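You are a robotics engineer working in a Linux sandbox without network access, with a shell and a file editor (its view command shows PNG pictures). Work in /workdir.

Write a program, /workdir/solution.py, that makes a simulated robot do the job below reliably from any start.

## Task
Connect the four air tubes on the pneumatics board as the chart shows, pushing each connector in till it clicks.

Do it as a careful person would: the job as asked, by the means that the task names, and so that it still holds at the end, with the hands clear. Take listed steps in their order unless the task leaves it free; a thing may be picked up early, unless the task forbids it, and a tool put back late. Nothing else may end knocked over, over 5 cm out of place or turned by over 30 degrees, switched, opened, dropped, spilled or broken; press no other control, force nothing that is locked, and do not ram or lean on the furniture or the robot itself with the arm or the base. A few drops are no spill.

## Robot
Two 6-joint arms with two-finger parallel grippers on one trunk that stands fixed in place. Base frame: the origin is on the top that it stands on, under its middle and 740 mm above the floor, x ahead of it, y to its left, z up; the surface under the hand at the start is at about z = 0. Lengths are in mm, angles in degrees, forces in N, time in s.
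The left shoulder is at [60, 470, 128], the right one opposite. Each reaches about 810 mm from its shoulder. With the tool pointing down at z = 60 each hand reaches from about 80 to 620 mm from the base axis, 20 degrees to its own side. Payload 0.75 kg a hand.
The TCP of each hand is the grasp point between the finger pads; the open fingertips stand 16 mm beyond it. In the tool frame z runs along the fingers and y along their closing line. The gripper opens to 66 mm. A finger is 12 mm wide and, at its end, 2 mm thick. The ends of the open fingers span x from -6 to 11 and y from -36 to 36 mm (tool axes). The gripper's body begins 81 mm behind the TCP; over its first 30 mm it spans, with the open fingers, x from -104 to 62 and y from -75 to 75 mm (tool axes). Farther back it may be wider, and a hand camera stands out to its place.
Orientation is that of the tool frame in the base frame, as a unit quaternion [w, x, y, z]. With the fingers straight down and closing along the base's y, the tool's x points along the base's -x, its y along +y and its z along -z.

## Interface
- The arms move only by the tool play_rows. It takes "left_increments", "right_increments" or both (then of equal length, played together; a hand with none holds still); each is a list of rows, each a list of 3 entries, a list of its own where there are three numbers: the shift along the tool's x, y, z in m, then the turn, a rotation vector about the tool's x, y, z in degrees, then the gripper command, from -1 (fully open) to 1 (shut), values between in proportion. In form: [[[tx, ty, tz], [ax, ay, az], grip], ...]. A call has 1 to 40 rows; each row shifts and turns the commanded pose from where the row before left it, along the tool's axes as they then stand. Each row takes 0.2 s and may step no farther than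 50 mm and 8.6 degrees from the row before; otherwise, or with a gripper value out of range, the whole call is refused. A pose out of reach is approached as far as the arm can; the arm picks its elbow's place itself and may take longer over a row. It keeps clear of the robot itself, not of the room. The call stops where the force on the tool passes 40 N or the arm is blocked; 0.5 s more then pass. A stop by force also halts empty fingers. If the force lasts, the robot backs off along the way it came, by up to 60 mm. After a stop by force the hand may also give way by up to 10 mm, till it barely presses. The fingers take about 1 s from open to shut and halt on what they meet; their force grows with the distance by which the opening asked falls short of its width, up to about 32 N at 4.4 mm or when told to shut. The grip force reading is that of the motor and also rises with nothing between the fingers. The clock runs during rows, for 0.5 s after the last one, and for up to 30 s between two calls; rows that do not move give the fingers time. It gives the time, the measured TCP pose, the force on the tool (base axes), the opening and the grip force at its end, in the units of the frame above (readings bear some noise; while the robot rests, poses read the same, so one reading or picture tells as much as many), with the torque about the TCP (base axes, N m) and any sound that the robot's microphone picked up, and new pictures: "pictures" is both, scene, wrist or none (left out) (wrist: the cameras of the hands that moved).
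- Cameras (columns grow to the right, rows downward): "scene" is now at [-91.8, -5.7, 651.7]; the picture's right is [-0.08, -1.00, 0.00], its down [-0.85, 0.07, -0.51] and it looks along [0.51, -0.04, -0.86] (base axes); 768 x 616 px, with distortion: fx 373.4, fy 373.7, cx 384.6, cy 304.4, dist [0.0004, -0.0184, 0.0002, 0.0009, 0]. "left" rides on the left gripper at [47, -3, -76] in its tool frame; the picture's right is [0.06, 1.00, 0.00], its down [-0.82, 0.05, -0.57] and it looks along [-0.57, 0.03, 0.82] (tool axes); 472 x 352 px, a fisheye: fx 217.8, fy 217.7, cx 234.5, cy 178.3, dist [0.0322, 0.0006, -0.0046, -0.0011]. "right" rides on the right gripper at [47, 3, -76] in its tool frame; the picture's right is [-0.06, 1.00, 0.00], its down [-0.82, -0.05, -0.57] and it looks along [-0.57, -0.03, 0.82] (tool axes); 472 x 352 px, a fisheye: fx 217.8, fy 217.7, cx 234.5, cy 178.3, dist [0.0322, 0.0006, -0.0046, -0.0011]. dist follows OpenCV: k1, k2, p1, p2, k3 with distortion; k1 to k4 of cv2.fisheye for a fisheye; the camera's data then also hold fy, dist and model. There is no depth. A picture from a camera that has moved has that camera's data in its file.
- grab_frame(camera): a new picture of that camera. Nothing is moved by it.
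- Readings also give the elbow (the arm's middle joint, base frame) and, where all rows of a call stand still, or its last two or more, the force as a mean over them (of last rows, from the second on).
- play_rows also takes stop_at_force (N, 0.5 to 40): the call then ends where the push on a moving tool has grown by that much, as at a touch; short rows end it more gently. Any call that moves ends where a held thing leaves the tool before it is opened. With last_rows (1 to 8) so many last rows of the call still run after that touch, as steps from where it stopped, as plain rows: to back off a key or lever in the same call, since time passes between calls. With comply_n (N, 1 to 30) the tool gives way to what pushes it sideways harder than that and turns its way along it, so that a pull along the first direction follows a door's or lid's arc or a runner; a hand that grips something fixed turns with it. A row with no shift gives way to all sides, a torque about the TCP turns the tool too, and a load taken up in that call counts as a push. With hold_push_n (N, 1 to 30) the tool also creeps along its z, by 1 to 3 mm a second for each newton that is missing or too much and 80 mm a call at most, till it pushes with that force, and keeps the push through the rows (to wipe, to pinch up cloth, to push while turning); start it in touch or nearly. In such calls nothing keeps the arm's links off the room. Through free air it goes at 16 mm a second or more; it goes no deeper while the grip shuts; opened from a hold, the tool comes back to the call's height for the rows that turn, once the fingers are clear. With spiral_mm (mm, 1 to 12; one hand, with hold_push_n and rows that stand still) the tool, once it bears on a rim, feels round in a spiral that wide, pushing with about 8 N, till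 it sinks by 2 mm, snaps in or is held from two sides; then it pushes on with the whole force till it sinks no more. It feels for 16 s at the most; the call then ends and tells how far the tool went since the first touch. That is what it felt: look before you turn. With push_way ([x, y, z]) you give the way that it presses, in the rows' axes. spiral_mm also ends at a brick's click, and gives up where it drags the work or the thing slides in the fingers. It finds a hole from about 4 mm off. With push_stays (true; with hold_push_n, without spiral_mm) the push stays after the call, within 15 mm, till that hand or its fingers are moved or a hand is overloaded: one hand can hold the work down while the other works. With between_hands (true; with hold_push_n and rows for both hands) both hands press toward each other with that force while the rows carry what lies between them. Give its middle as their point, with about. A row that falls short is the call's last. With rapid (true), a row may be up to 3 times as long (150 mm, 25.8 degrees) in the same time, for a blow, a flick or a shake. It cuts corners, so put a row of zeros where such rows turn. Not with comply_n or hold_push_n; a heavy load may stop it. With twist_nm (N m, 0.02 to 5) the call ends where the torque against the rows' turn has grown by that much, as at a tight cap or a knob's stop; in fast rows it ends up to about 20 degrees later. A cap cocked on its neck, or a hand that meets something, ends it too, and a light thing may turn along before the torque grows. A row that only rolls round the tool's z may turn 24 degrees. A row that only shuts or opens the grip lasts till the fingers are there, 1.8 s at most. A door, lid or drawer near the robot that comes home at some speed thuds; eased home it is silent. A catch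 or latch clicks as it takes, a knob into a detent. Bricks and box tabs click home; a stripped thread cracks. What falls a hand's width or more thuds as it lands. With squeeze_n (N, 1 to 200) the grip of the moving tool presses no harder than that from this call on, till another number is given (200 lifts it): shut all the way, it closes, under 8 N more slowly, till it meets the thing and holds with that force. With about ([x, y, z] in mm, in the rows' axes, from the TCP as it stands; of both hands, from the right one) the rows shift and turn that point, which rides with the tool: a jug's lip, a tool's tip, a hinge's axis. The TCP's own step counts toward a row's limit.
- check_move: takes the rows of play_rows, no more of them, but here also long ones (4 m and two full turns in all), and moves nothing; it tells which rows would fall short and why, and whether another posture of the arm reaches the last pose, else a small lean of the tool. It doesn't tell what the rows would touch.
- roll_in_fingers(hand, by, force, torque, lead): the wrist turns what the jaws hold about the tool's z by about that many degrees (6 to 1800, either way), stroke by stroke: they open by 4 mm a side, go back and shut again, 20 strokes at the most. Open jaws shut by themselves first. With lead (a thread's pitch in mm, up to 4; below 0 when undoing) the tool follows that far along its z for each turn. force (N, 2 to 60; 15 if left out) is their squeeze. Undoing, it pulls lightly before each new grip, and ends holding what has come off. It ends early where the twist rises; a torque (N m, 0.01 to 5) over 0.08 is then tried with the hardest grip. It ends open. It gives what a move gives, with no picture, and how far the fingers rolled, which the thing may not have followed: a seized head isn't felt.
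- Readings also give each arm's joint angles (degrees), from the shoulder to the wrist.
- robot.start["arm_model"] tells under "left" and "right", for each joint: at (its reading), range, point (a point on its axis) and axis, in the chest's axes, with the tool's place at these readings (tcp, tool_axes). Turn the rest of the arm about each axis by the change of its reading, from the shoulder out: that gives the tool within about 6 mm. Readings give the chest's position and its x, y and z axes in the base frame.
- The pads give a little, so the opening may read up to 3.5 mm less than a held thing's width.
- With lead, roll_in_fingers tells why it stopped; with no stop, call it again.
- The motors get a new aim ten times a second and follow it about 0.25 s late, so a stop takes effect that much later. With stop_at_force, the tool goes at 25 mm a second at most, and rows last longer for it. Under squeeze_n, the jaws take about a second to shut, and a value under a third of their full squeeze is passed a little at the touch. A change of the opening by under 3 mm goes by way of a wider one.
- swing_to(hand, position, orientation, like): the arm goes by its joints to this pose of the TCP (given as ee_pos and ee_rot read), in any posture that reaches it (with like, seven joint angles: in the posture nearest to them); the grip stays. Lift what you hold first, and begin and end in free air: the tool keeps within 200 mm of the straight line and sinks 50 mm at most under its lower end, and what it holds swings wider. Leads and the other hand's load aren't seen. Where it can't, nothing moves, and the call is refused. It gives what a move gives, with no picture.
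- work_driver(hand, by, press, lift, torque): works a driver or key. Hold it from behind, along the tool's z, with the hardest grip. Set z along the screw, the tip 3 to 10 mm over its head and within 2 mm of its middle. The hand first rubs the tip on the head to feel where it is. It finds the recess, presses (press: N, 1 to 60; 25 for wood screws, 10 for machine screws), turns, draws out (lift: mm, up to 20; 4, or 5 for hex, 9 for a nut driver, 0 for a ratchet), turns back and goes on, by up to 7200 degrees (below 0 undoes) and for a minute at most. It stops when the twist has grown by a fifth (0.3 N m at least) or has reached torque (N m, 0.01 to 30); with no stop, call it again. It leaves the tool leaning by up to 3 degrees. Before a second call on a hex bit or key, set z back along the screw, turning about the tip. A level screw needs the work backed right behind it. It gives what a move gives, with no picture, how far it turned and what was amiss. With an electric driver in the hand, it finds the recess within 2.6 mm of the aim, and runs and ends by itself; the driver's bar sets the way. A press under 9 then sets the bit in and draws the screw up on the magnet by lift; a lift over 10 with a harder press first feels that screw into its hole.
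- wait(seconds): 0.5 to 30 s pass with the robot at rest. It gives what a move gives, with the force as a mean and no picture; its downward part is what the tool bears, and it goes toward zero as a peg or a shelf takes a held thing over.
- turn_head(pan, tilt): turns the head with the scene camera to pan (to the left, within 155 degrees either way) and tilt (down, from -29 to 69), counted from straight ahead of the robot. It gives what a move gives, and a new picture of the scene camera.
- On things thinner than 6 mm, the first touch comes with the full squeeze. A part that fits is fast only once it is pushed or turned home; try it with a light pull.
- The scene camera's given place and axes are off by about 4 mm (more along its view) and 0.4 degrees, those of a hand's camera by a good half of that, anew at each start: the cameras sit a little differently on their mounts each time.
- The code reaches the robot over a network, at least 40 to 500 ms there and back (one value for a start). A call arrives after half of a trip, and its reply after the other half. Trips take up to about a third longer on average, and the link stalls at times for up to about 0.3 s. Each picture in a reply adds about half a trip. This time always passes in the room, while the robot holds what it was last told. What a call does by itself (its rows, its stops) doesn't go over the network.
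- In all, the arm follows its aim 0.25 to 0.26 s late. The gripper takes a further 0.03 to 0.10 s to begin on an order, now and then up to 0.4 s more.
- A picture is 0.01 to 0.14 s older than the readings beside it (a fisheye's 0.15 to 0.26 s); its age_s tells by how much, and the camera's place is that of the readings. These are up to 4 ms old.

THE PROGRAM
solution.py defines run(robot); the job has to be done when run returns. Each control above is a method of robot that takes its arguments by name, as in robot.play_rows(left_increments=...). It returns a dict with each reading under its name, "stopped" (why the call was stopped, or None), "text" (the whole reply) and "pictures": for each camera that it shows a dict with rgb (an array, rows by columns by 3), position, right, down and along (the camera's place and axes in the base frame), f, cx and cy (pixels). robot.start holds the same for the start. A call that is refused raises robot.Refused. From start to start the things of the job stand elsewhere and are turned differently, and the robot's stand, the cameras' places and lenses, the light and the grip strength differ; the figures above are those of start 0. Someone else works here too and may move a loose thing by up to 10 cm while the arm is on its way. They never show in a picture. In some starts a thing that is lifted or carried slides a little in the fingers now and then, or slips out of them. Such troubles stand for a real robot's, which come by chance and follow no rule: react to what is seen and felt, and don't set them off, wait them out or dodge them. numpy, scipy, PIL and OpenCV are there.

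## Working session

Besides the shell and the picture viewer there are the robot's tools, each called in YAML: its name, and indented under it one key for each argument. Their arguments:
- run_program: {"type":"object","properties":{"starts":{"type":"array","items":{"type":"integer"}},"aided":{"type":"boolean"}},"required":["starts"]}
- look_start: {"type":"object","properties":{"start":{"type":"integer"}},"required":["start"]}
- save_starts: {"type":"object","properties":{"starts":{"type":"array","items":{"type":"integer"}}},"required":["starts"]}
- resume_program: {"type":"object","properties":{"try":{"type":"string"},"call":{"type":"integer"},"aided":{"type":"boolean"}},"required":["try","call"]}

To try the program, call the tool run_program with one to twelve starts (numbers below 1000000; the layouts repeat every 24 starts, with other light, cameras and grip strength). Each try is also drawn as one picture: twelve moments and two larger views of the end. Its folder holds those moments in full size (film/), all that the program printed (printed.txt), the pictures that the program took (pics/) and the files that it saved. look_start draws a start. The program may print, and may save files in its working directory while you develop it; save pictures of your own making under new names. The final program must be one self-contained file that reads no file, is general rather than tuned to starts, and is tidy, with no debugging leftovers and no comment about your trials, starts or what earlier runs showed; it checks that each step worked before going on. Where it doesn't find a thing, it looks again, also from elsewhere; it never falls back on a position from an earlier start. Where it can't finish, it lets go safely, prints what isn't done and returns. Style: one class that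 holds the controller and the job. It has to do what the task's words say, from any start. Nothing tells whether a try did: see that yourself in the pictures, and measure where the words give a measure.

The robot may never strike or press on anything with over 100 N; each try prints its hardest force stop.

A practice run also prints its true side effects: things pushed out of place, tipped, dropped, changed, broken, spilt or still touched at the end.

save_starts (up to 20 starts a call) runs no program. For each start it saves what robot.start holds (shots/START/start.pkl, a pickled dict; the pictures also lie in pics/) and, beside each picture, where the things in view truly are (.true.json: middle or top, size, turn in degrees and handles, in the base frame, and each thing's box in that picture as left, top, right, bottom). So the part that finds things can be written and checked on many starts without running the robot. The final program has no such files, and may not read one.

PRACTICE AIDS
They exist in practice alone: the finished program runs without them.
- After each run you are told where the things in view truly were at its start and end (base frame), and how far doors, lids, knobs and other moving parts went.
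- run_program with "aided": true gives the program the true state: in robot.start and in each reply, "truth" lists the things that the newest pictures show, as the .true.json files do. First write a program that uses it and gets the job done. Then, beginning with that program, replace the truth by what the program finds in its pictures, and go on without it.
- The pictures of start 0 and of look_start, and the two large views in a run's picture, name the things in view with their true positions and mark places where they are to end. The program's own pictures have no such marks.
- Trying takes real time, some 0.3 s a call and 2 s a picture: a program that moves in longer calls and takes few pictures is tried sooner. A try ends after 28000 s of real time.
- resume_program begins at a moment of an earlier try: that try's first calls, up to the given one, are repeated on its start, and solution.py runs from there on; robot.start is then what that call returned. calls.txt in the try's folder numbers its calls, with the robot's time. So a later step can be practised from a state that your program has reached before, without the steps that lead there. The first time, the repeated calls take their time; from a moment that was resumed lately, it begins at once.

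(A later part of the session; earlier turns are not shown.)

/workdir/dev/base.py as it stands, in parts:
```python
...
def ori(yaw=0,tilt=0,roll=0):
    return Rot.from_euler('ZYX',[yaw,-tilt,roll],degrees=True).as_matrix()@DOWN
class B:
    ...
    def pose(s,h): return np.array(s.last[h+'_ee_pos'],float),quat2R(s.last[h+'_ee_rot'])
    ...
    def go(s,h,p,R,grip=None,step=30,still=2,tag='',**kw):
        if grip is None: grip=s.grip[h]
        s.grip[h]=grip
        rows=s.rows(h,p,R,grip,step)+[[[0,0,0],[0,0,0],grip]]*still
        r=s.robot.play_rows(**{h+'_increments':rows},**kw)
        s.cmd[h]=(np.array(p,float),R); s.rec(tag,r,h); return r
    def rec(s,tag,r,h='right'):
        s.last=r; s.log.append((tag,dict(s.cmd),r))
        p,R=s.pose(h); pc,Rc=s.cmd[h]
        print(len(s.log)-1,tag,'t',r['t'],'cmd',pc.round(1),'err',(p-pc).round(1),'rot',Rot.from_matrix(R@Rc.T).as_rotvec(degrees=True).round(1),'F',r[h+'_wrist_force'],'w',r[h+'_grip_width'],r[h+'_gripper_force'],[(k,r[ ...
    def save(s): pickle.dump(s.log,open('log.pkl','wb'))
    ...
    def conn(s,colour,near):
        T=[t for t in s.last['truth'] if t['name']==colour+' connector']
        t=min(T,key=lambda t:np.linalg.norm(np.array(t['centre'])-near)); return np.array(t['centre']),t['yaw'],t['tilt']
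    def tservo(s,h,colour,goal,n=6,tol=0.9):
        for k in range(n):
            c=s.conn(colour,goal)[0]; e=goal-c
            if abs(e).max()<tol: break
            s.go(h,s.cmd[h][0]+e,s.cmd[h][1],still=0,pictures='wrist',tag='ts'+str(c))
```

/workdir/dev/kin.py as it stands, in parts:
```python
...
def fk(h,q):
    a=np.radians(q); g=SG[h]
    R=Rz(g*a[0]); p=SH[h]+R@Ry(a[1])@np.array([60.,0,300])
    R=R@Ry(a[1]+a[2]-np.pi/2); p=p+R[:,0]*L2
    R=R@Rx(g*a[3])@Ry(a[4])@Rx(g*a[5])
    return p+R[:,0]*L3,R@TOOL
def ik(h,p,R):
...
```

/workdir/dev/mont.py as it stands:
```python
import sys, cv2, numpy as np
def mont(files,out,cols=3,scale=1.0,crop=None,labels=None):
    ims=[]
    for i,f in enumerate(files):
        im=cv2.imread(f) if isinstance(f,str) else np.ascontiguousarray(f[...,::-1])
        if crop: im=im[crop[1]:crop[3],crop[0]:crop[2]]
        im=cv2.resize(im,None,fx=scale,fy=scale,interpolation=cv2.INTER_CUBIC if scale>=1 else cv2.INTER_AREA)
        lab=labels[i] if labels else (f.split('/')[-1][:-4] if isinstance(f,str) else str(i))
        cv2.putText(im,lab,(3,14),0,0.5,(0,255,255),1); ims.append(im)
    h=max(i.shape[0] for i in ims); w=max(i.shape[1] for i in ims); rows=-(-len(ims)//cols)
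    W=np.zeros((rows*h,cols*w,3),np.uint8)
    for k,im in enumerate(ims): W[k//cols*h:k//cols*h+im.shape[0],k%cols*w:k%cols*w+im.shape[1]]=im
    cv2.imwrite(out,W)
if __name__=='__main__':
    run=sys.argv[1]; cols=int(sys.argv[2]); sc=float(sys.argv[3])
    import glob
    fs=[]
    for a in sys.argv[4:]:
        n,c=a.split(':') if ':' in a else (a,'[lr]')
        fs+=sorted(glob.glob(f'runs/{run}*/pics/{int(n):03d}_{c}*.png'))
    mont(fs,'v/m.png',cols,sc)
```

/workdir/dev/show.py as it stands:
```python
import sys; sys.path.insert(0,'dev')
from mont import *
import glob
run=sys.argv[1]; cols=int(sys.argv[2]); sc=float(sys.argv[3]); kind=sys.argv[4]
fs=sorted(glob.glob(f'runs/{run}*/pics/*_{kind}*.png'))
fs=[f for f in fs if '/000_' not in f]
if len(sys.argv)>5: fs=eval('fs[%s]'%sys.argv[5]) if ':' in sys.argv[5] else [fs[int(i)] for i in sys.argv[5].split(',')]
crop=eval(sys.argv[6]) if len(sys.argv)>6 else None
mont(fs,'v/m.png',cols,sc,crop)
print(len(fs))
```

resume_program:
  try: "runs/007_start0"
  call: 105
  aided: true

```text
start 0: the program ran to its end; ended at 132 s after 23 calls; force stops 0; side effects: pn red tube b is still touched; picture: runs/009_start0/film.png
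truly, at the start (base frame, mm): yellow air tube middle [196.0, -210.0, 3.0]; yellow connector middle [296.0, -172.0, 7.0], turned -84.0 degrees; yellow connector middle [302.0, -226.0, 7.0], turned -85.0 degrees; blue air tube middle [252.0, 51.0, 3.0]; blue connector middle [349.0, 95.0, 7.0], turned -80.0 degrees; blue connector middle [358.0, 42.0, 7.0], turned -80.0 degrees; black air tube middle [294.0, -242.0, 3.0]; black connector middle [371.0, -168.0, 7.0], turned -61.0 degrees; black connector middle [397.0, -216.0, 7.0], turned -61.0 degrees; red air tube middle [242.0, -85.0, 3.0]; red connector middle [327.0, -21.0, 7.0], turned -68.0 degrees; red connector middle [348.0, -71.0, 7.0], turned -68.0 degrees; exhaust silencer middle [420.0, 334.0, 32.0], turned -90.0 degrees; valve terminal leaflet middle [587.0, 570.0, 133.0], turned -90.0 degrees; solenoid coil middle [341.0, 352.0, 14.0], turned -90.0 degrees; exhaust silencer middle [420.0, 282.0, 32.0], turned -90.0 degrees
truly, at the end (base frame, mm): yellow air tube middle [196.0, -210.0, 3.0]; yellow connector middle [296.0, -172.0, 7.0], turned -84.0 degrees; yellow connector middle [302.0, -226.0, 7.0], turned -85.0 degrees; blue air tube middle [252.0, 51.0, 3.0]; blue connector middle [349.0, 95.0, 7.0], turned -80.0 degrees; blue connector middle [358.0, 42.0, 7.0], turned -80.0 degrees; black air tube middle [294.0, -242.0, 3.0]; black connector middle [371.0, -168.0, 7.0], turned -61.0 degrees; black connector middle [397.0, -216.0, 7.0], turned -61.0 degrees; red air tube middle [289.0, -152.0, 14.0]; red connector middle [326.0, -21.0, 6.0], turned -35.0 degrees; red connector middle [415.0, -200.0, 42.0], turned -91.0 degrees; circuit chart middle [599.0, -130.0, 133.0], turned -90.0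 degrees; exhaust silencer middle [420.0, 334.0, 32.0], turned -90.0 degrees; valve terminal leaflet middle [587.0, 570.0, 133.0], turned -90.0 degrees; solenoid coil middle [341.0, 352.0, 14.0], turned -90.0 degrees
```

```bash
cd /workdir; cat runs/009_start0/out.txt | cut -c1-300; python3 dev/show.py 009 4 1.6 r ':' "(135,70,335,250)"
```

```text
1 ts[ 394. -202.   43.] t 110.7 cmd [ 374.  -191.8   54.2] err [-2.3 -2.1 -0.8] rot [0.2 0.1 0.1] F [-5.1, -6.5, 1.0] w 11.5 32.0 
2 push(array([ 396., -199.,   42.]), -90.0, 92)[0. 0. 0.] t 111.7 cmd [ 375.2 -191.8   54.2] err [-2.  -1.3 -0.6] rot [ 0.1 -0.  -0.1] F [-5.8, -6.3, 0.0] w 11.5 32.3 
3 push(array([ 397., -198.,   43.]), -90.0, 92)[1.5 0.8 0.2] t 112.7 cmd [ 376.4 -192.5   54. ] err [-3.  -0.8 -0.8] rot [ 0.1 -0.  -0.2] F [-6.2, -6.2, 0.5] w 11.5 32.1 
4 push(array([ 397., -198.,   42.]), -90.0, 92)[ 1.7  0.6 -0.2] t 113.6 cmd [ 377.6 -192.9   54.2] err [-2.5 -0.9 -0.9] rot [ 0.1 -0.  -0.2] F [-5.3, -3.9, 1.9] w 11.5 32.5 
5 push(array([ 399., -199.,   42.]), -90.0, 92)[ 3.4  0.1 -0.1] t 114.6 cmd [ 378.8 -193.    54.3] err [-2.4 -1.8 -0.7] rot [ 0.2 -0.1 -0.3] F [-6.3, -5.8, 0.5] w 11.5 31.8 
6 push(array([ 400., -200.,   43.]), -90.0, 92)[ 4.7 -0.9  0.2] t 115.5 cmd [ 380.  -192.3   54.1] err [-2.5 -1.2 -1. ] rot [ 0.2 -0.2 -0.4] F [-7.0, -5.7, 0.4] w 11.5 31.6 
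7 push(array([ 401., -199.,   42.]), -90.0, 92)[ 5.8  0.4 -0.3] t 116.5 cmd [ 381.2 -192.6   54.4] err [-2.3 -1.7 -1.5] rot [0.2 0.1 0. ] F [-5.8, -6.1, 0.0] w 11.5 32.0 
8 push(array([ 402., -199.,   41.]), -90.0, 92)[ 7.2 -0.4 -0.5] t 117.4 cmd [ 382.4 -192.3   54.8] err [-2.5 -2.3 -2.2] rot [ 0.1  0.3 -0.1] F [-6.5, -7.4, 0.8] w 11.5 32.3 
9 push(array([ 403., -200.,   42.]), -90.0, 92)[ 8.2 -0.7 -0.8] t 118.4 cmd [ 383.6 -191.8   55.4] err [-3.5 -2.8 -2.6] rot [ 0.   0.6 -0.2] F [-7.6, -8.1, -1.3] w 11.5 31.9 
10 push(array([ 404., -200.,   42.]), -90.0, 91)[ 8.4 -0.7 -0.6] t 119.3 cmd [ 384.8 -191.2   55.9] err [-3.9 -3.5 -3.2] rot [-0.1  0.6 -0.4] F [-7.3, -9.1, 1.0] w 11.5 32.1 
11 push(array([ 405., -200.,   42.]), -91.0, 92)[ 9.2 -0.8 -0.7] t 120.3 cmd [ 386.  -190.6   56.5] err [-4.7 -4.1 -3.8] rot [-0.3  0.8 -0.5] F [-7.2, -6.5, 0.9] w 11.5 32.0 
12 push(array([ 405., -200.,   42.]), -91.0, 92)[ 9.6 -0.8 -0.7] t 121.2 cmd [ 387.2 -190.    57. ] err [-5.4 -4.6 -4.3] rot [-0.4  0.9 -0.7] F [-11.2, -11.0, 0.4] w 11.5 32.0 
13 push(array([ 405., -200.,   42.]), -91.0, 92)[10.1 -0.7 -0.7] t 122.2 cmd [ 388.4 -189.4   57.6] err [-4.6 -5.  -4.7] rot [-0.2  0.8 -0.8] F [-8.1, -7.1, 0.6] w 11.5 32.1 
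14 push(array([ 407., -200.,   42.]), -91.0, 92)[12.1 -0.5 -0.5] t 123.2 cmd [ 389.6 -189.1   58. ] err [-5.2 -5.8 -5.2] rot [-0.3  0.8 -0.5] F [-8.8, -9.6, -1.4] w 11.5 31.5 
15 push(array([ 408., -200.,   42.]), -90.0, 92)[12.7 -1.  -0.6] t 124.2 cmd [ 390.8 -188.3   58.5] err [-6.1 -6.5 -5.7] rot [-0.3  1.  -0.6] F [-11.3, -11.1, -0.7] w 11.5 32.2 
16 push(array([ 408., -200.,   42.]), -90.0, 92)[13.  -0.9 -0.6] t 125.1 cmd [ 392.  -187.6   59. ] err [-6.3 -6.9 -6.1] rot [-0.5  1.  -0.8] F [-11.3, -10.6, 0.8] w 11.5 32.2 
17 push(array([ 409., -200.,   42.]), -91.0, 92)[14.  -0.6 -0.5] t 126.1 cmd [ 393.2 -187.1   59.4] err [-7.2 -7.4 -6.5] rot [-0.8  1.  -0.9] F [-12.8, -11.8, 0.8] w 11.5 31.9 
18 push(array([ 410., -200.,   42.]), -91.0, 92)[14.3 -0.6 -0.5] t 127.0 cmd [ 394.5 -186.7   59.9] err [-8.3 -7.7 -7. ] rot [-1.   1.  -1.1] F [-14.4, -11.4, 3.7] w 11.5 32.4 
19 push(array([ 410., -200.,   41.]), -91.0, 92)[14.5 -0.5 -0.5] t 128.0 cmd [ 395.7 -186.3   60.3] err [-8.7 -8.2 -7.7] rot [-1.   1.3 -1.1] F [-14.1, -11.0, 2.7] w 11.5 32.1 
20 push(array([ 410., -200.,   41.]), -91.0, 92)[15.3 -0.6 -0.8] t 128.9 cmd [ 396.9 -185.8   61. ] err [-9.4 -8.6 -8.3] rot [-0.9  1.6 -1.5] F [-13.0, -7.9, 3.6] w 11.5 32.0 
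21 push(array([ 411., -200.,   41.]), -91.0, 92)[15.8 -0.5 -0.7] t 129.9 cmd [ 398.  -185.5   61.6] err [-10.3  -8.7  -8.9] rot [-0.7  1.8 -1.7] F [-16.4, -13.2, 3.8] w 11.5 32.2 
22 push(array([ 411., -200.,   41.]), -91.0, 92)[16.  -0.3 -0.7] t 130.8 cmd [ 399.2 -185.2   62.2] err [-10.5  -9.2  -9.6] rot [-0.9  1.9 -1.7] F [-17.3, -13.1, 1.7] w 11.5 32.1 
23 push(array([ 412., -200.,   41.]), -91.0, 92)[17.  -0.5 -0.8] t 131.8 cmd [ 400.4 -184.9   62.8] err [-9.3 -9.4 -9.9] rot [-1.1  1.9 -1.5] F [-16.6, -14.1, 0.4] w 11.5 32.3 [('heard', 'snap')]
(array([ 414., -200.,   42.]), -91.0, 92)
23
```

View /workdir/v/m.png

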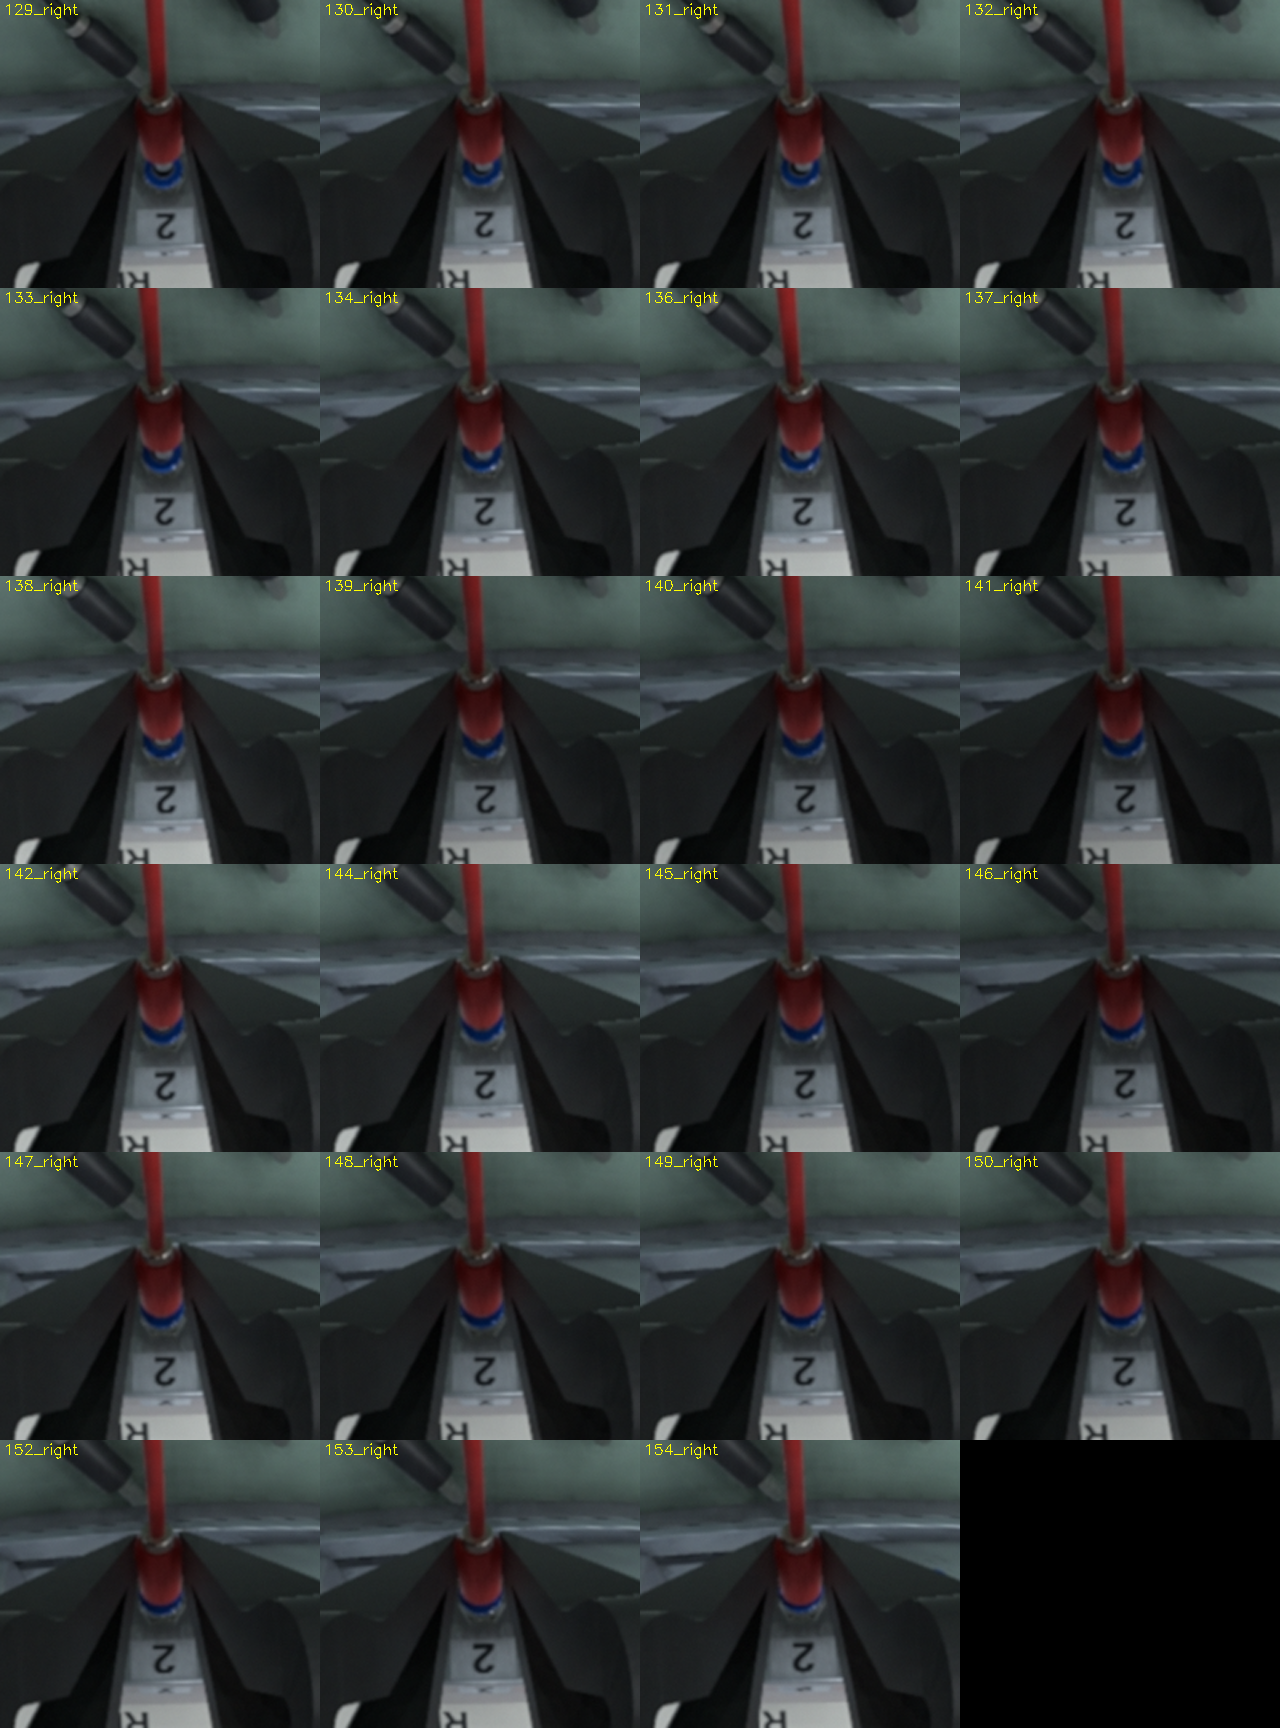

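```bash
cd /workdir; tail -3 runs/009_start0/calls.txt; python3 - <<'EOF'
import pickle,numpy as np,sys
sys.path.insert(0,'dev')
from kin import *
L=pickle.load(open('runs/009_start0/log.pkl','rb'))
print(L[-1][2]['text'][:1500])
p,R=L[-1][1]['right']; print(p.tolist(),Rot.from_matrix(R).as_rotvec().tolist())
EOF
```

```text
126 129.9 s play_rows
127 130.8 s play_rows
128 131.8 s play_rows
t: 131.8
left_ee_pos: [395.5, 468.0, 260.8]
left_ee_rot: [-0.011, 0.0, 1.0, 0.0]
left_wrist_force: [-0.4, 0.4, -0.3]
left_wrist_torque: [-0.03, -0.03, 0.01]
left_grip_width: 65.9
left_gripper_force: 0.1
left_joint angles: [0.4, -3.5, 0.0, 87.9, 0.0, 96.8, 0.3]
left_elbow: [98.7, 468.7, 430.0]
right_ee_pos: [391.1, -194.3, 52.9]
right_ee_rot: [0.275, -0.011, 0.961, 0.002]
right_wrist_force: [-16.6, -14.1, 0.4]
right_wrist_torque: [-0.23, 0.17, -0.33]
right_grip_width: 11.5
right_gripper_force: 32.3
right_joint angles: [50.5, 11.9, 0.0, 116.7, -41.6, 37.1, 79.8]
right_elbow: [134.9, -378.0, 408.0]
right joints allow a turn about the tool's z of: [90.0, -250.0]
chest position: [0.1, -0.0, 128.1]
chest axes: [[1.0, 0.0, 0.0], [0.0, 1.0, 0.0], [0.0, 0.0, 1.0]]
head pan, tilt: [-4.8, 59.0]
heard: snap
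[400.4251574338323, -184.8733144110251, 62.82813507854141] [-0.056713035659720815, 2.5504738784315117, 0.03954462073641304]
```

```bash
cd /workdir; cat > dev/e7.py <<'EOF'
def run(robot):
    b=B(robot); h='right'
    try:
        R=Rot.from_rotvec([-0.056713035659720815, 2.5504738784315117, 0.03954462073641304]).as_matrix()
        b.cmd[h]=(np.array([400.4251574338323, -184.8733144110251, 62.82813507854141]),R); b.grip[h]=1
        goal=np.array([415,-200,42])
        p0,R0=b.pose(h); q0=ik(h,p0,R0); qc=ik(h,*b.cmd[h]); off=qc-q0
        for f in (1.2,1.5,1.0,0.5,0,-0.4,-0.8,-1.1,0):
            r=b.go(h,*fk(h,q0+off*f),still=0,pictures='wrist',tag='f%.1f'%f)
            print('   ',b.conn('red',goal),b.pose(h)[0],file=b.out)
        p,R=b.cmd[h]
        b.go(h,p,R,grip=-0.2,still=1,pictures='wrist',tag='open'); print('   ',b.conn('red',goal),b.pose(h)[0],file=b.out)
        b.go(h,p-R[:,2]*40,R,pictures='both',tag='back'); print('   ',b.conn('red',goal),b.pose(h)[0],file=b.out)
        b.go(h,p-R[:,2]*100,R,grip=-1,pictures='both',tag='back'); print('   ',b.conn('red',goal),b.pose(h)[0],file=b.out)
        b.go(h,[335,-360,260],ori(0,0),pictures='both',tag='home')
    finally: b.save()
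EOF
cat dev/kin.py dev/base.py dev/e7.py > solution.py
```

```text
(no output)
```

resume_program:
  try: "runs/009_start0"
  call: 128
  aided: true

```text
start 0: the program ran to its end; ended at 148 s after 13 calls; force stops 0; side effects: none; picture: runs/010_start0/film.png
truly, at the start (base frame, mm): yellow air tube middle [196.0, -210.0, 3.0]; yellow connector middle [296.0, -172.0, 7.0], turned -84.0 degrees; yellow connector middle [302.0, -226.0, 7.0], turned -85.0 degrees; blue air tube middle [252.0, 51.0, 3.0]; blue connector middle [349.0, 95.0, 7.0], turned -80.0 degrees; blue connector middle [358.0, 42.0, 7.0], turned -80.0 degrees; black air tube middle [294.0, -242.0, 3.0]; black connector middle [371.0, -168.0, 7.0], turned -61.0 degrees; black connector middle [397.0, -216.0, 7.0], turned -61.0 degrees; red air tube middle [242.0, -85.0, 3.0]; red connector middle [327.0, -21.0, 7.0], turned -68.0 degrees; red connector middle [348.0, -71.0, 7.0], turned -68.0 degrees; exhaust silencer middle [420.0, 334.0, 32.0], turned -90.0 degrees; valve terminal leaflet middle [587.0, 570.0, 133.0], turned -90.0 degrees; solenoid coil middle [341.0, 352.0, 14.0], turned -90.0 degrees; exhaust silencer middle [420.0, 282.0, 32.0], turned -90.0 degrees
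truly, at the end (base frame, mm): yellow air tube middle [196.0, -210.0, 3.0]; yellow connector middle [296.0, -172.0, 7.0], turned -84.0 degrees; yellow connector middle [302.0, -226.0, 7.0], turned -85.0 degrees; blue air tube middle [252.0, 51.0, 3.0]; blue connector middle [349.0, 95.0, 7.0], turned -80.0 degrees; blue connector middle [358.0, 42.0, 7.0], turned -80.0 degrees; black air tube middle [294.0, -242.0, 3.0]; black connector middle [371.0, -168.0, 7.0], turned -61.0 degrees; black connector middle [397.0, -216.0, 7.0], turned -61.0 degrees; red air tube middle [289.0, -153.0, 14.0]; red connector middle [326.0, -21.0, 6.0], turned -34.0 degrees; red connector middle [414.0, -200.0, 42.0], turned -90.0 degrees; exhaust silencer middle [420.0, 334.0, 32.0], turned -90.0 degrees; valve terminal leaflet middle [587.0, 570.0, 133.0], turned -90.0 degrees; solenoid coil middle [341.0, 352.0, 14.0], turned -90.0 degrees; exhaust silencer middle [420.0, 282.0, 32.0], turned -90.0 degrees
```

```bash
cd /workdir; cat runs/010_start0/out.txt | cut -c1-300; ls runs/010_start0/pics; python3 dev/show.py 010 3 1 r '7:13'
```

```text
1 f1.2 t 132.2 cmd [ 402.3 -182.9   64.8] err [-10.7 -11.7 -11.9] rot [-1.  2. -2.] F [-18.4, -15.1, 5.2] w 11.5 32.0 
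    (array([ 415., -200.,   42.]), -91.0, 92) [ 391.6 -194.6   52.9]
2 f1.5 t 133.2 cmd [ 405.  -180.1   67.9] err [-13.3 -14.3 -15. ] rot [-1.5  2.7 -2.3] F [-24.6, -19.4, 1.1] w 11.6 32.3 
    (array([ 415., -200.,   42.]), -91.0, 92) [ 391.7 -194.4   52.9]
3 f1.0 t 134.2 cmd [ 400.4 -184.9   62.8] err [-8.8 -9.3 -9.9] rot [-1.1  1.8 -1.5] F [-14.9, -10.0, 2.8] w 11.6 31.9 
    (array([ 415., -200.,   42.]), -91.0, 92) [ 391.6 -194.2   52.9]
4 f0.5 t 135.1 cmd [ 395.8 -189.8   57.9] err [-4.3 -4.3 -5.2] rot [-0.5  0.9 -1. ] F [-5.0, 1.3, 5.7] w 11.6 32.1 
    (array([ 415., -200.,   42.]), -91.0, 92) [ 391.5 -194.1   52.7]
5 f0.0 t 136.2 cmd [ 391.1 -194.7   53. ] err [ 0.2  0.5 -0.5] rot [ 0.2 -0.2 -0.2] F [0.4, 2.1, 0.9] w 11.5 32.2 
    (array([ 415., -200.,   42.]), -91.0, 92) [ 391.3 -194.2   52.5]
6 f-0.4 t 137.1 cmd [ 387.3 -198.7   49.2] err [3.9 4.3 3.2] rot [ 0.6 -0.8  0.7] F [4.8, 5.3, 0.2] w 11.5 31.9 
    (array([ 415., -200.,   42.]), -91.0, 92) [ 391.2 -194.4   52.4]
7 f-0.8 t 138.1 cmd [ 383.5 -202.7   45.5] err [7.5 8.  7.1] rot [ 1.2 -1.6  0.8] F [11.2, 10.5, 3.2] w 11.5 32.5 
    (array([ 415., -200.,   41.]), -90.0, 92) [ 391.  -194.7   52.6]
8 f-1.1 t 139.0 cmd [ 380.6 -205.8   42.7] err [ 9.9 10.8  9.8] rot [ 1.5 -2.2  1.3] F [14.7, 13.9, 1.4] w 11.5 31.6 
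    (array([ 414., -200.,   41.]), -90.0, 92) [ 390.5 -195.    52.5]
9 f0.0 t 140.0 cmd [ 391.1 -194.7   53. ] err [-0.5 -0.4 -0.4] rot [ 0.4 -0.1 -0. ] F [-2.6, -3.5, -1.3] w 11.5 32.2 
    (array([ 414., -200.,   41.]), -89.0, 92) [ 390.6 -195.1   52.6]
10 open t 141.6 cmd [ 391.1 -194.7   53. ] err [-0.6  0.1 -0.5] rot [ 0.5  0.  -0.1] F [-3.4, -1.2, 1.0] w 39.3 0.1 
    (array([ 414., -200.,   42.]), -90.0, 92) [ 390.5 -194.6   52.5]
11 back t 143.1 cmd [ 369.9 -195.3   86.9] err [ 2.8 -1.3 -4.1] rot [ 0.   0.  -0.6] F [7.1, 6.1, -2.5] w 39.3 0.1 
    (array([ 414., -200.,   42.]), -90.0, 92) [ 372.7 -196.6   82.8]
12 back t 144.8 cmd [ 338.1 -196.1  137.8] err [ 0.6 -4.2 -7.2] rot [-0.6  0.1 -0.7] F [0.9, 2.1, -4.9] w 65.4 0.1 
    (array([ 414., -200.,   42.]), -90.0, 92) [ 338.7 -200.3  130.6]
13 home t 147.4 cmd [ 335. -360.  260.] err [-3.1 -1.4 -2.7] rot [0.6 0.  0. ] F [-7.3, -2.8, -5.7] w 65.4 0.0 
155_right.json
155_right.png
156_right.json
156_right.png
157_right.json
157_right.png
158_right.json
158_right.png
159_right.json
159_right.png
160_right.json
160_right.png
162_right.json
162_right.png
163_right.json
163_right.png
164_right.json
164_right.png
165_right.json
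165_right.png
166_right.json
166_right.png
167_right.json
167_right.png
167_scene.json
167_scene.png
168_right.json
168_right.png
168_scene.json
168_scene.png
169_right.json
169_right.png
169_scene.json
169_scene.png
6
```

View /workdir/v/m.png

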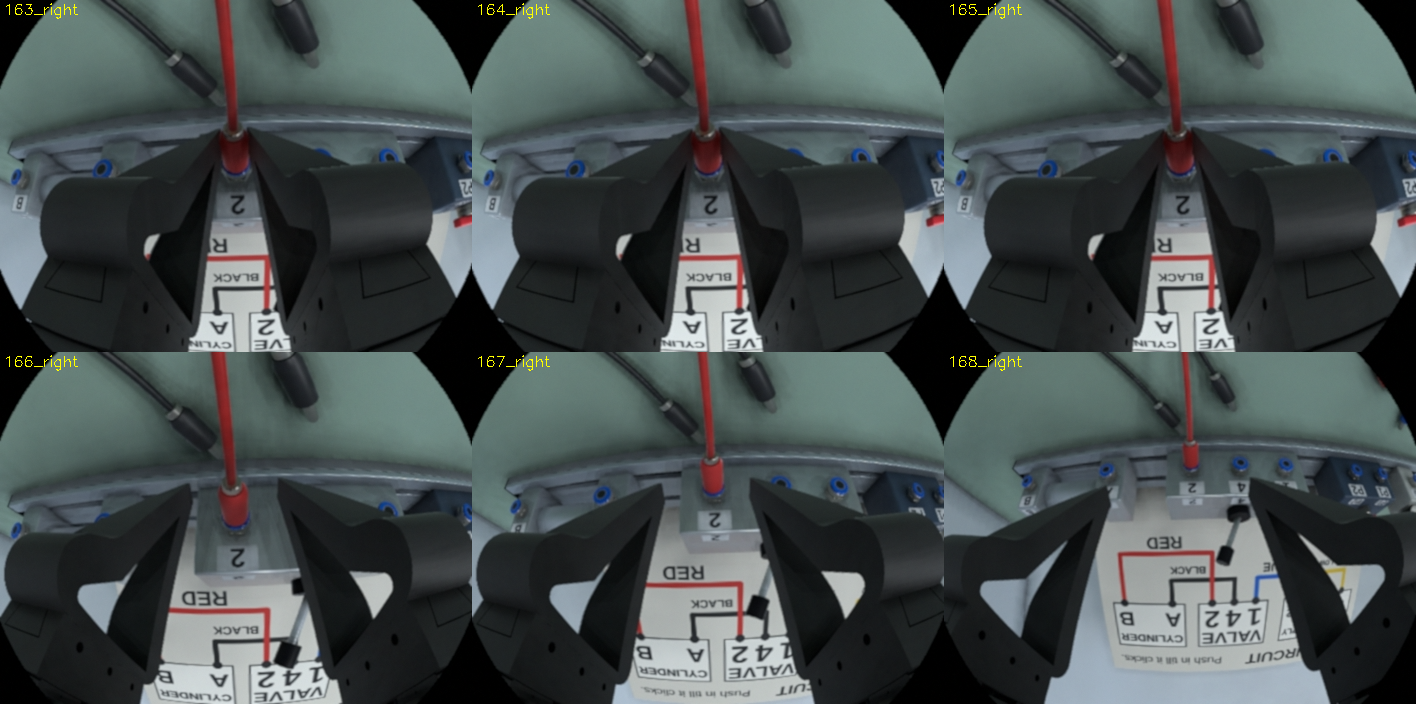

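View /workdir/runs/010_start0/film.png

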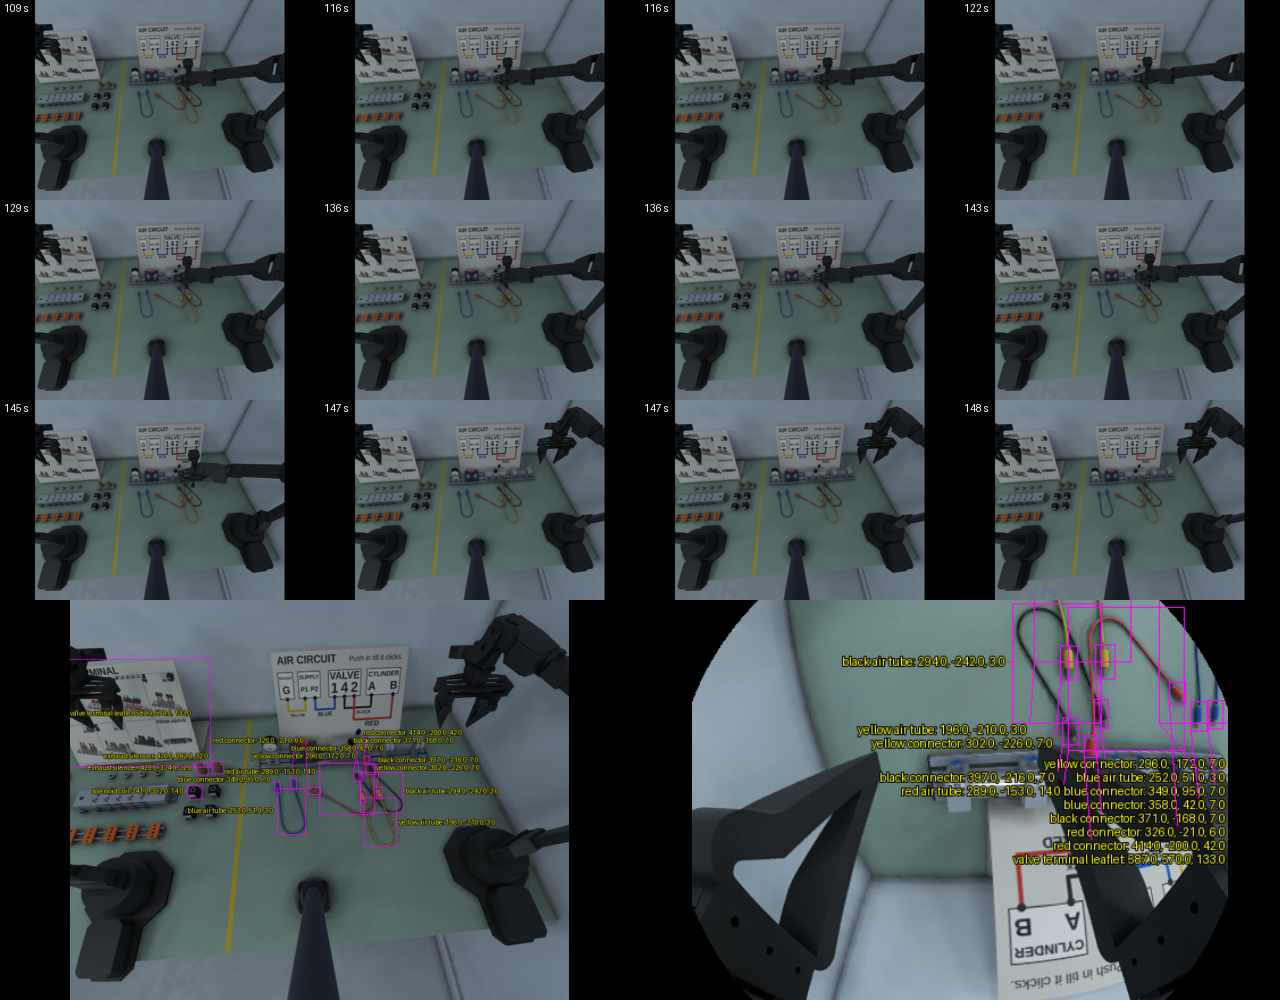

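```bash
cd /workdir; cat > dev/e8.py <<'EOF'
def run(robot):
    b=B(robot); h='right'
    try:
        R=ori(1,32); b.cmd[h]=(np.array([372,-195.3,54.7]),R); b.grip[h]=1
        goal=np.array([398,-198,40])
        b.tservo(h,'red',goal,n=6,tol=0.9)
        print('   ',b.conn('red',goal),b.pose(h)[0],file=b.out)
        r=robot.play_rows(right_increments=[[[0,0,0],[0,0,0],1]]*10,hold_push_n=12,spiral_mm=4,push_way=(R.T@[1,0,0]).tolist(),pictures='wrist')
        b.rec('spiral',r); print(r['text'][-500:],file=b.out)
        print('   ',b.conn('red',goal),b.pose(h)[0],file=b.out)
    finally: b.save()
EOF
cat dev/kin.py dev/base.py dev/e8.py > solution.py
```

```text
(no output)
```

resume_program:
  try: "runs/007_start0"
  call: 105
  aided: true

```text
start 0: the program ran to its end; ended at 133 s after 7 calls; force stops 0; side effects: pn red tube b is still touched; picture: runs/011_start0/film.png
truly, at the start (base frame, mm): yellow air tube middle [196.0, -210.0, 3.0]; yellow connector middle [296.0, -172.0, 7.0], turned -84.0 degrees; yellow connector middle [302.0, -226.0, 7.0], turned -85.0 degrees; blue air tube middle [252.0, 51.0, 3.0]; blue connector middle [349.0, 95.0, 7.0], turned -80.0 degrees; blue connector middle [358.0, 42.0, 7.0], turned -80.0 degrees; black air tube middle [294.0, -242.0, 3.0]; black connector middle [371.0, -168.0, 7.0], turned -61.0 degrees; black connector middle [397.0, -216.0, 7.0], turned -61.0 degrees; red air tube middle [242.0, -85.0, 3.0]; red connector middle [327.0, -21.0, 7.0], turned -68.0 degrees; red connector middle [348.0, -71.0, 7.0], turned -68.0 degrees; exhaust silencer middle [420.0, 334.0, 32.0], turned -90.0 degrees; valve terminal leaflet middle [587.0, 570.0, 133.0], turned -90.0 degrees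; solenoid coil middle [341.0, 352.0, 14.0], turned -90.0 degrees; exhaust silencer middle [420.0, 282.0, 32.0], turned -90.0 degrees
truly, at the end (base frame, mm): yellow air tube middle [196.0, -210.0, 3.0]; yellow connector middle [296.0, -172.0, 7.0], turned -84.0 degrees; yellow connector middle [302.0, -226.0, 7.0], turned -85.0 degrees; blue air tube middle [252.0, 51.0, 3.0]; blue connector middle [349.0, 95.0, 7.0], turned -80.0 degrees; blue connector middle [358.0, 42.0, 7.0], turned -80.0 degrees; black air tube middle [294.0, -242.0, 3.0]; black connector middle [371.0, -168.0, 7.0], turned -61.0 degrees; black connector middle [397.0, -216.0, 7.0], turned -61.0 degrees; red air tube middle [280.0, -149.0, 12.0]; red connector middle [326.0, -21.0, 6.0], turned -38.0 degrees; red connector middle [401.0, -201.0, 37.0], turned -88.0 degrees; circuit chart middle [599.0, -130.0, 133.0], turned -90.0 degrees; exhaust silencer middle [420.0, 334.0, 32.0], turned -90.0 degrees; valve terminal leaflet middle [587.0, 570.0, 133.0], turned -90.0 degrees; solenoid coil middle [341.0, 352.0, 14.0], turned -90.0 degrees
```

```bash
cd /workdir; cat runs/011_start0/out.txt | cut -c1-500
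```

```text
1 ts[ 394. -202.   43.] t 110.7 cmd [ 376.  -191.3   51.7] err [-2.8 -1.3 -0.1] rot [0.  0.1 0.1] F [-6.1, -5.8, 0.7] w 11.5 32.0 
2 ts[ 397. -198.   41.] t 111.7 cmd [ 377.  -191.3   50.7] err [-2.4 -0.6 -0.5] rot [-0.  -0.  -0.1] F [-5.9, -6.0, 0.7] w 11.5 32.3 
3 ts[ 399. -197.   40.] t 112.7 cmd [ 376.  -192.3   50.7] err [-0.9  0.7 -0.2] rot [ 0.  -0.2  0.1] F [-1.5, -1.0, 1.7] w 11.5 32.1 
4 ts[ 399. -197.   40.] t 113.6 cmd [ 375.  -193.3   50.7] err [ 0.1  1.7 -0.2] rot [ 0.1 -0.2 -0. ] F [0.5, 1.2, 0.4] w 11.5 31.3 
5 ts[ 399. -197.   40.] t 114.6 cmd [ 374.  -194.3   50.7] err [1.2 2.6 0. ] rot [ 0.2 -0.2 -0.1] F [2.7, 5.5, 0.7] w 11.5 32.2 
6 ts[ 399. -197.   40.] t 115.5 cmd [ 373.  -195.3   50.7] err [ 1.   1.8 -2. ] rot [ 0.  -0.2 -0.2] F [4.7, 5.2, -0.8] w 11.5 32.6 
    (array([ 398., -199.,   38.]), -90.0, 92) [ 374.  -193.5   48.7]
7 spiral t 133.3 cmd [ 373.  -195.3   50.7] err [ 7.9 -0.6 -2.2] rot [-0.4  2.2  1.6] F [-17.0, 4.9, 5.7] w 11.1 31.8 [('the right tool went since the first touch', [3.1, -0.5, 0.4])]
4.9, 5.7]
right_mean force: [-14.61, -0.86, -0.93]
right_wrist_torque: [-0.27, 0.39, -0.37]
right_grip_width: 11.1
right_gripper_force: 31.8
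right_joint angles: [50.6, 11.2, 0.0, 117.8, -38.5, 36.7, 76.3]
right_elbow: [136.4, -381.7, 409.4]
right joints allow a turn about the tool's z of: [100.0, -250.0]
the right tool went since the first touch: [3.1, -0.5, 0.4]
chest position: [0.1, -0.0, 128.1]
chest axes: [[1.0, 0.0, 0.0001], [0.0, 1.0, 0.0], [-0.0001, 0.0, 1.0]]
head pan, tilt: [-4.8, 59.0]
    (array([ 401., -201.,   37.]), -88.0, 93) [ 380.9 -195.9   48.5]
```

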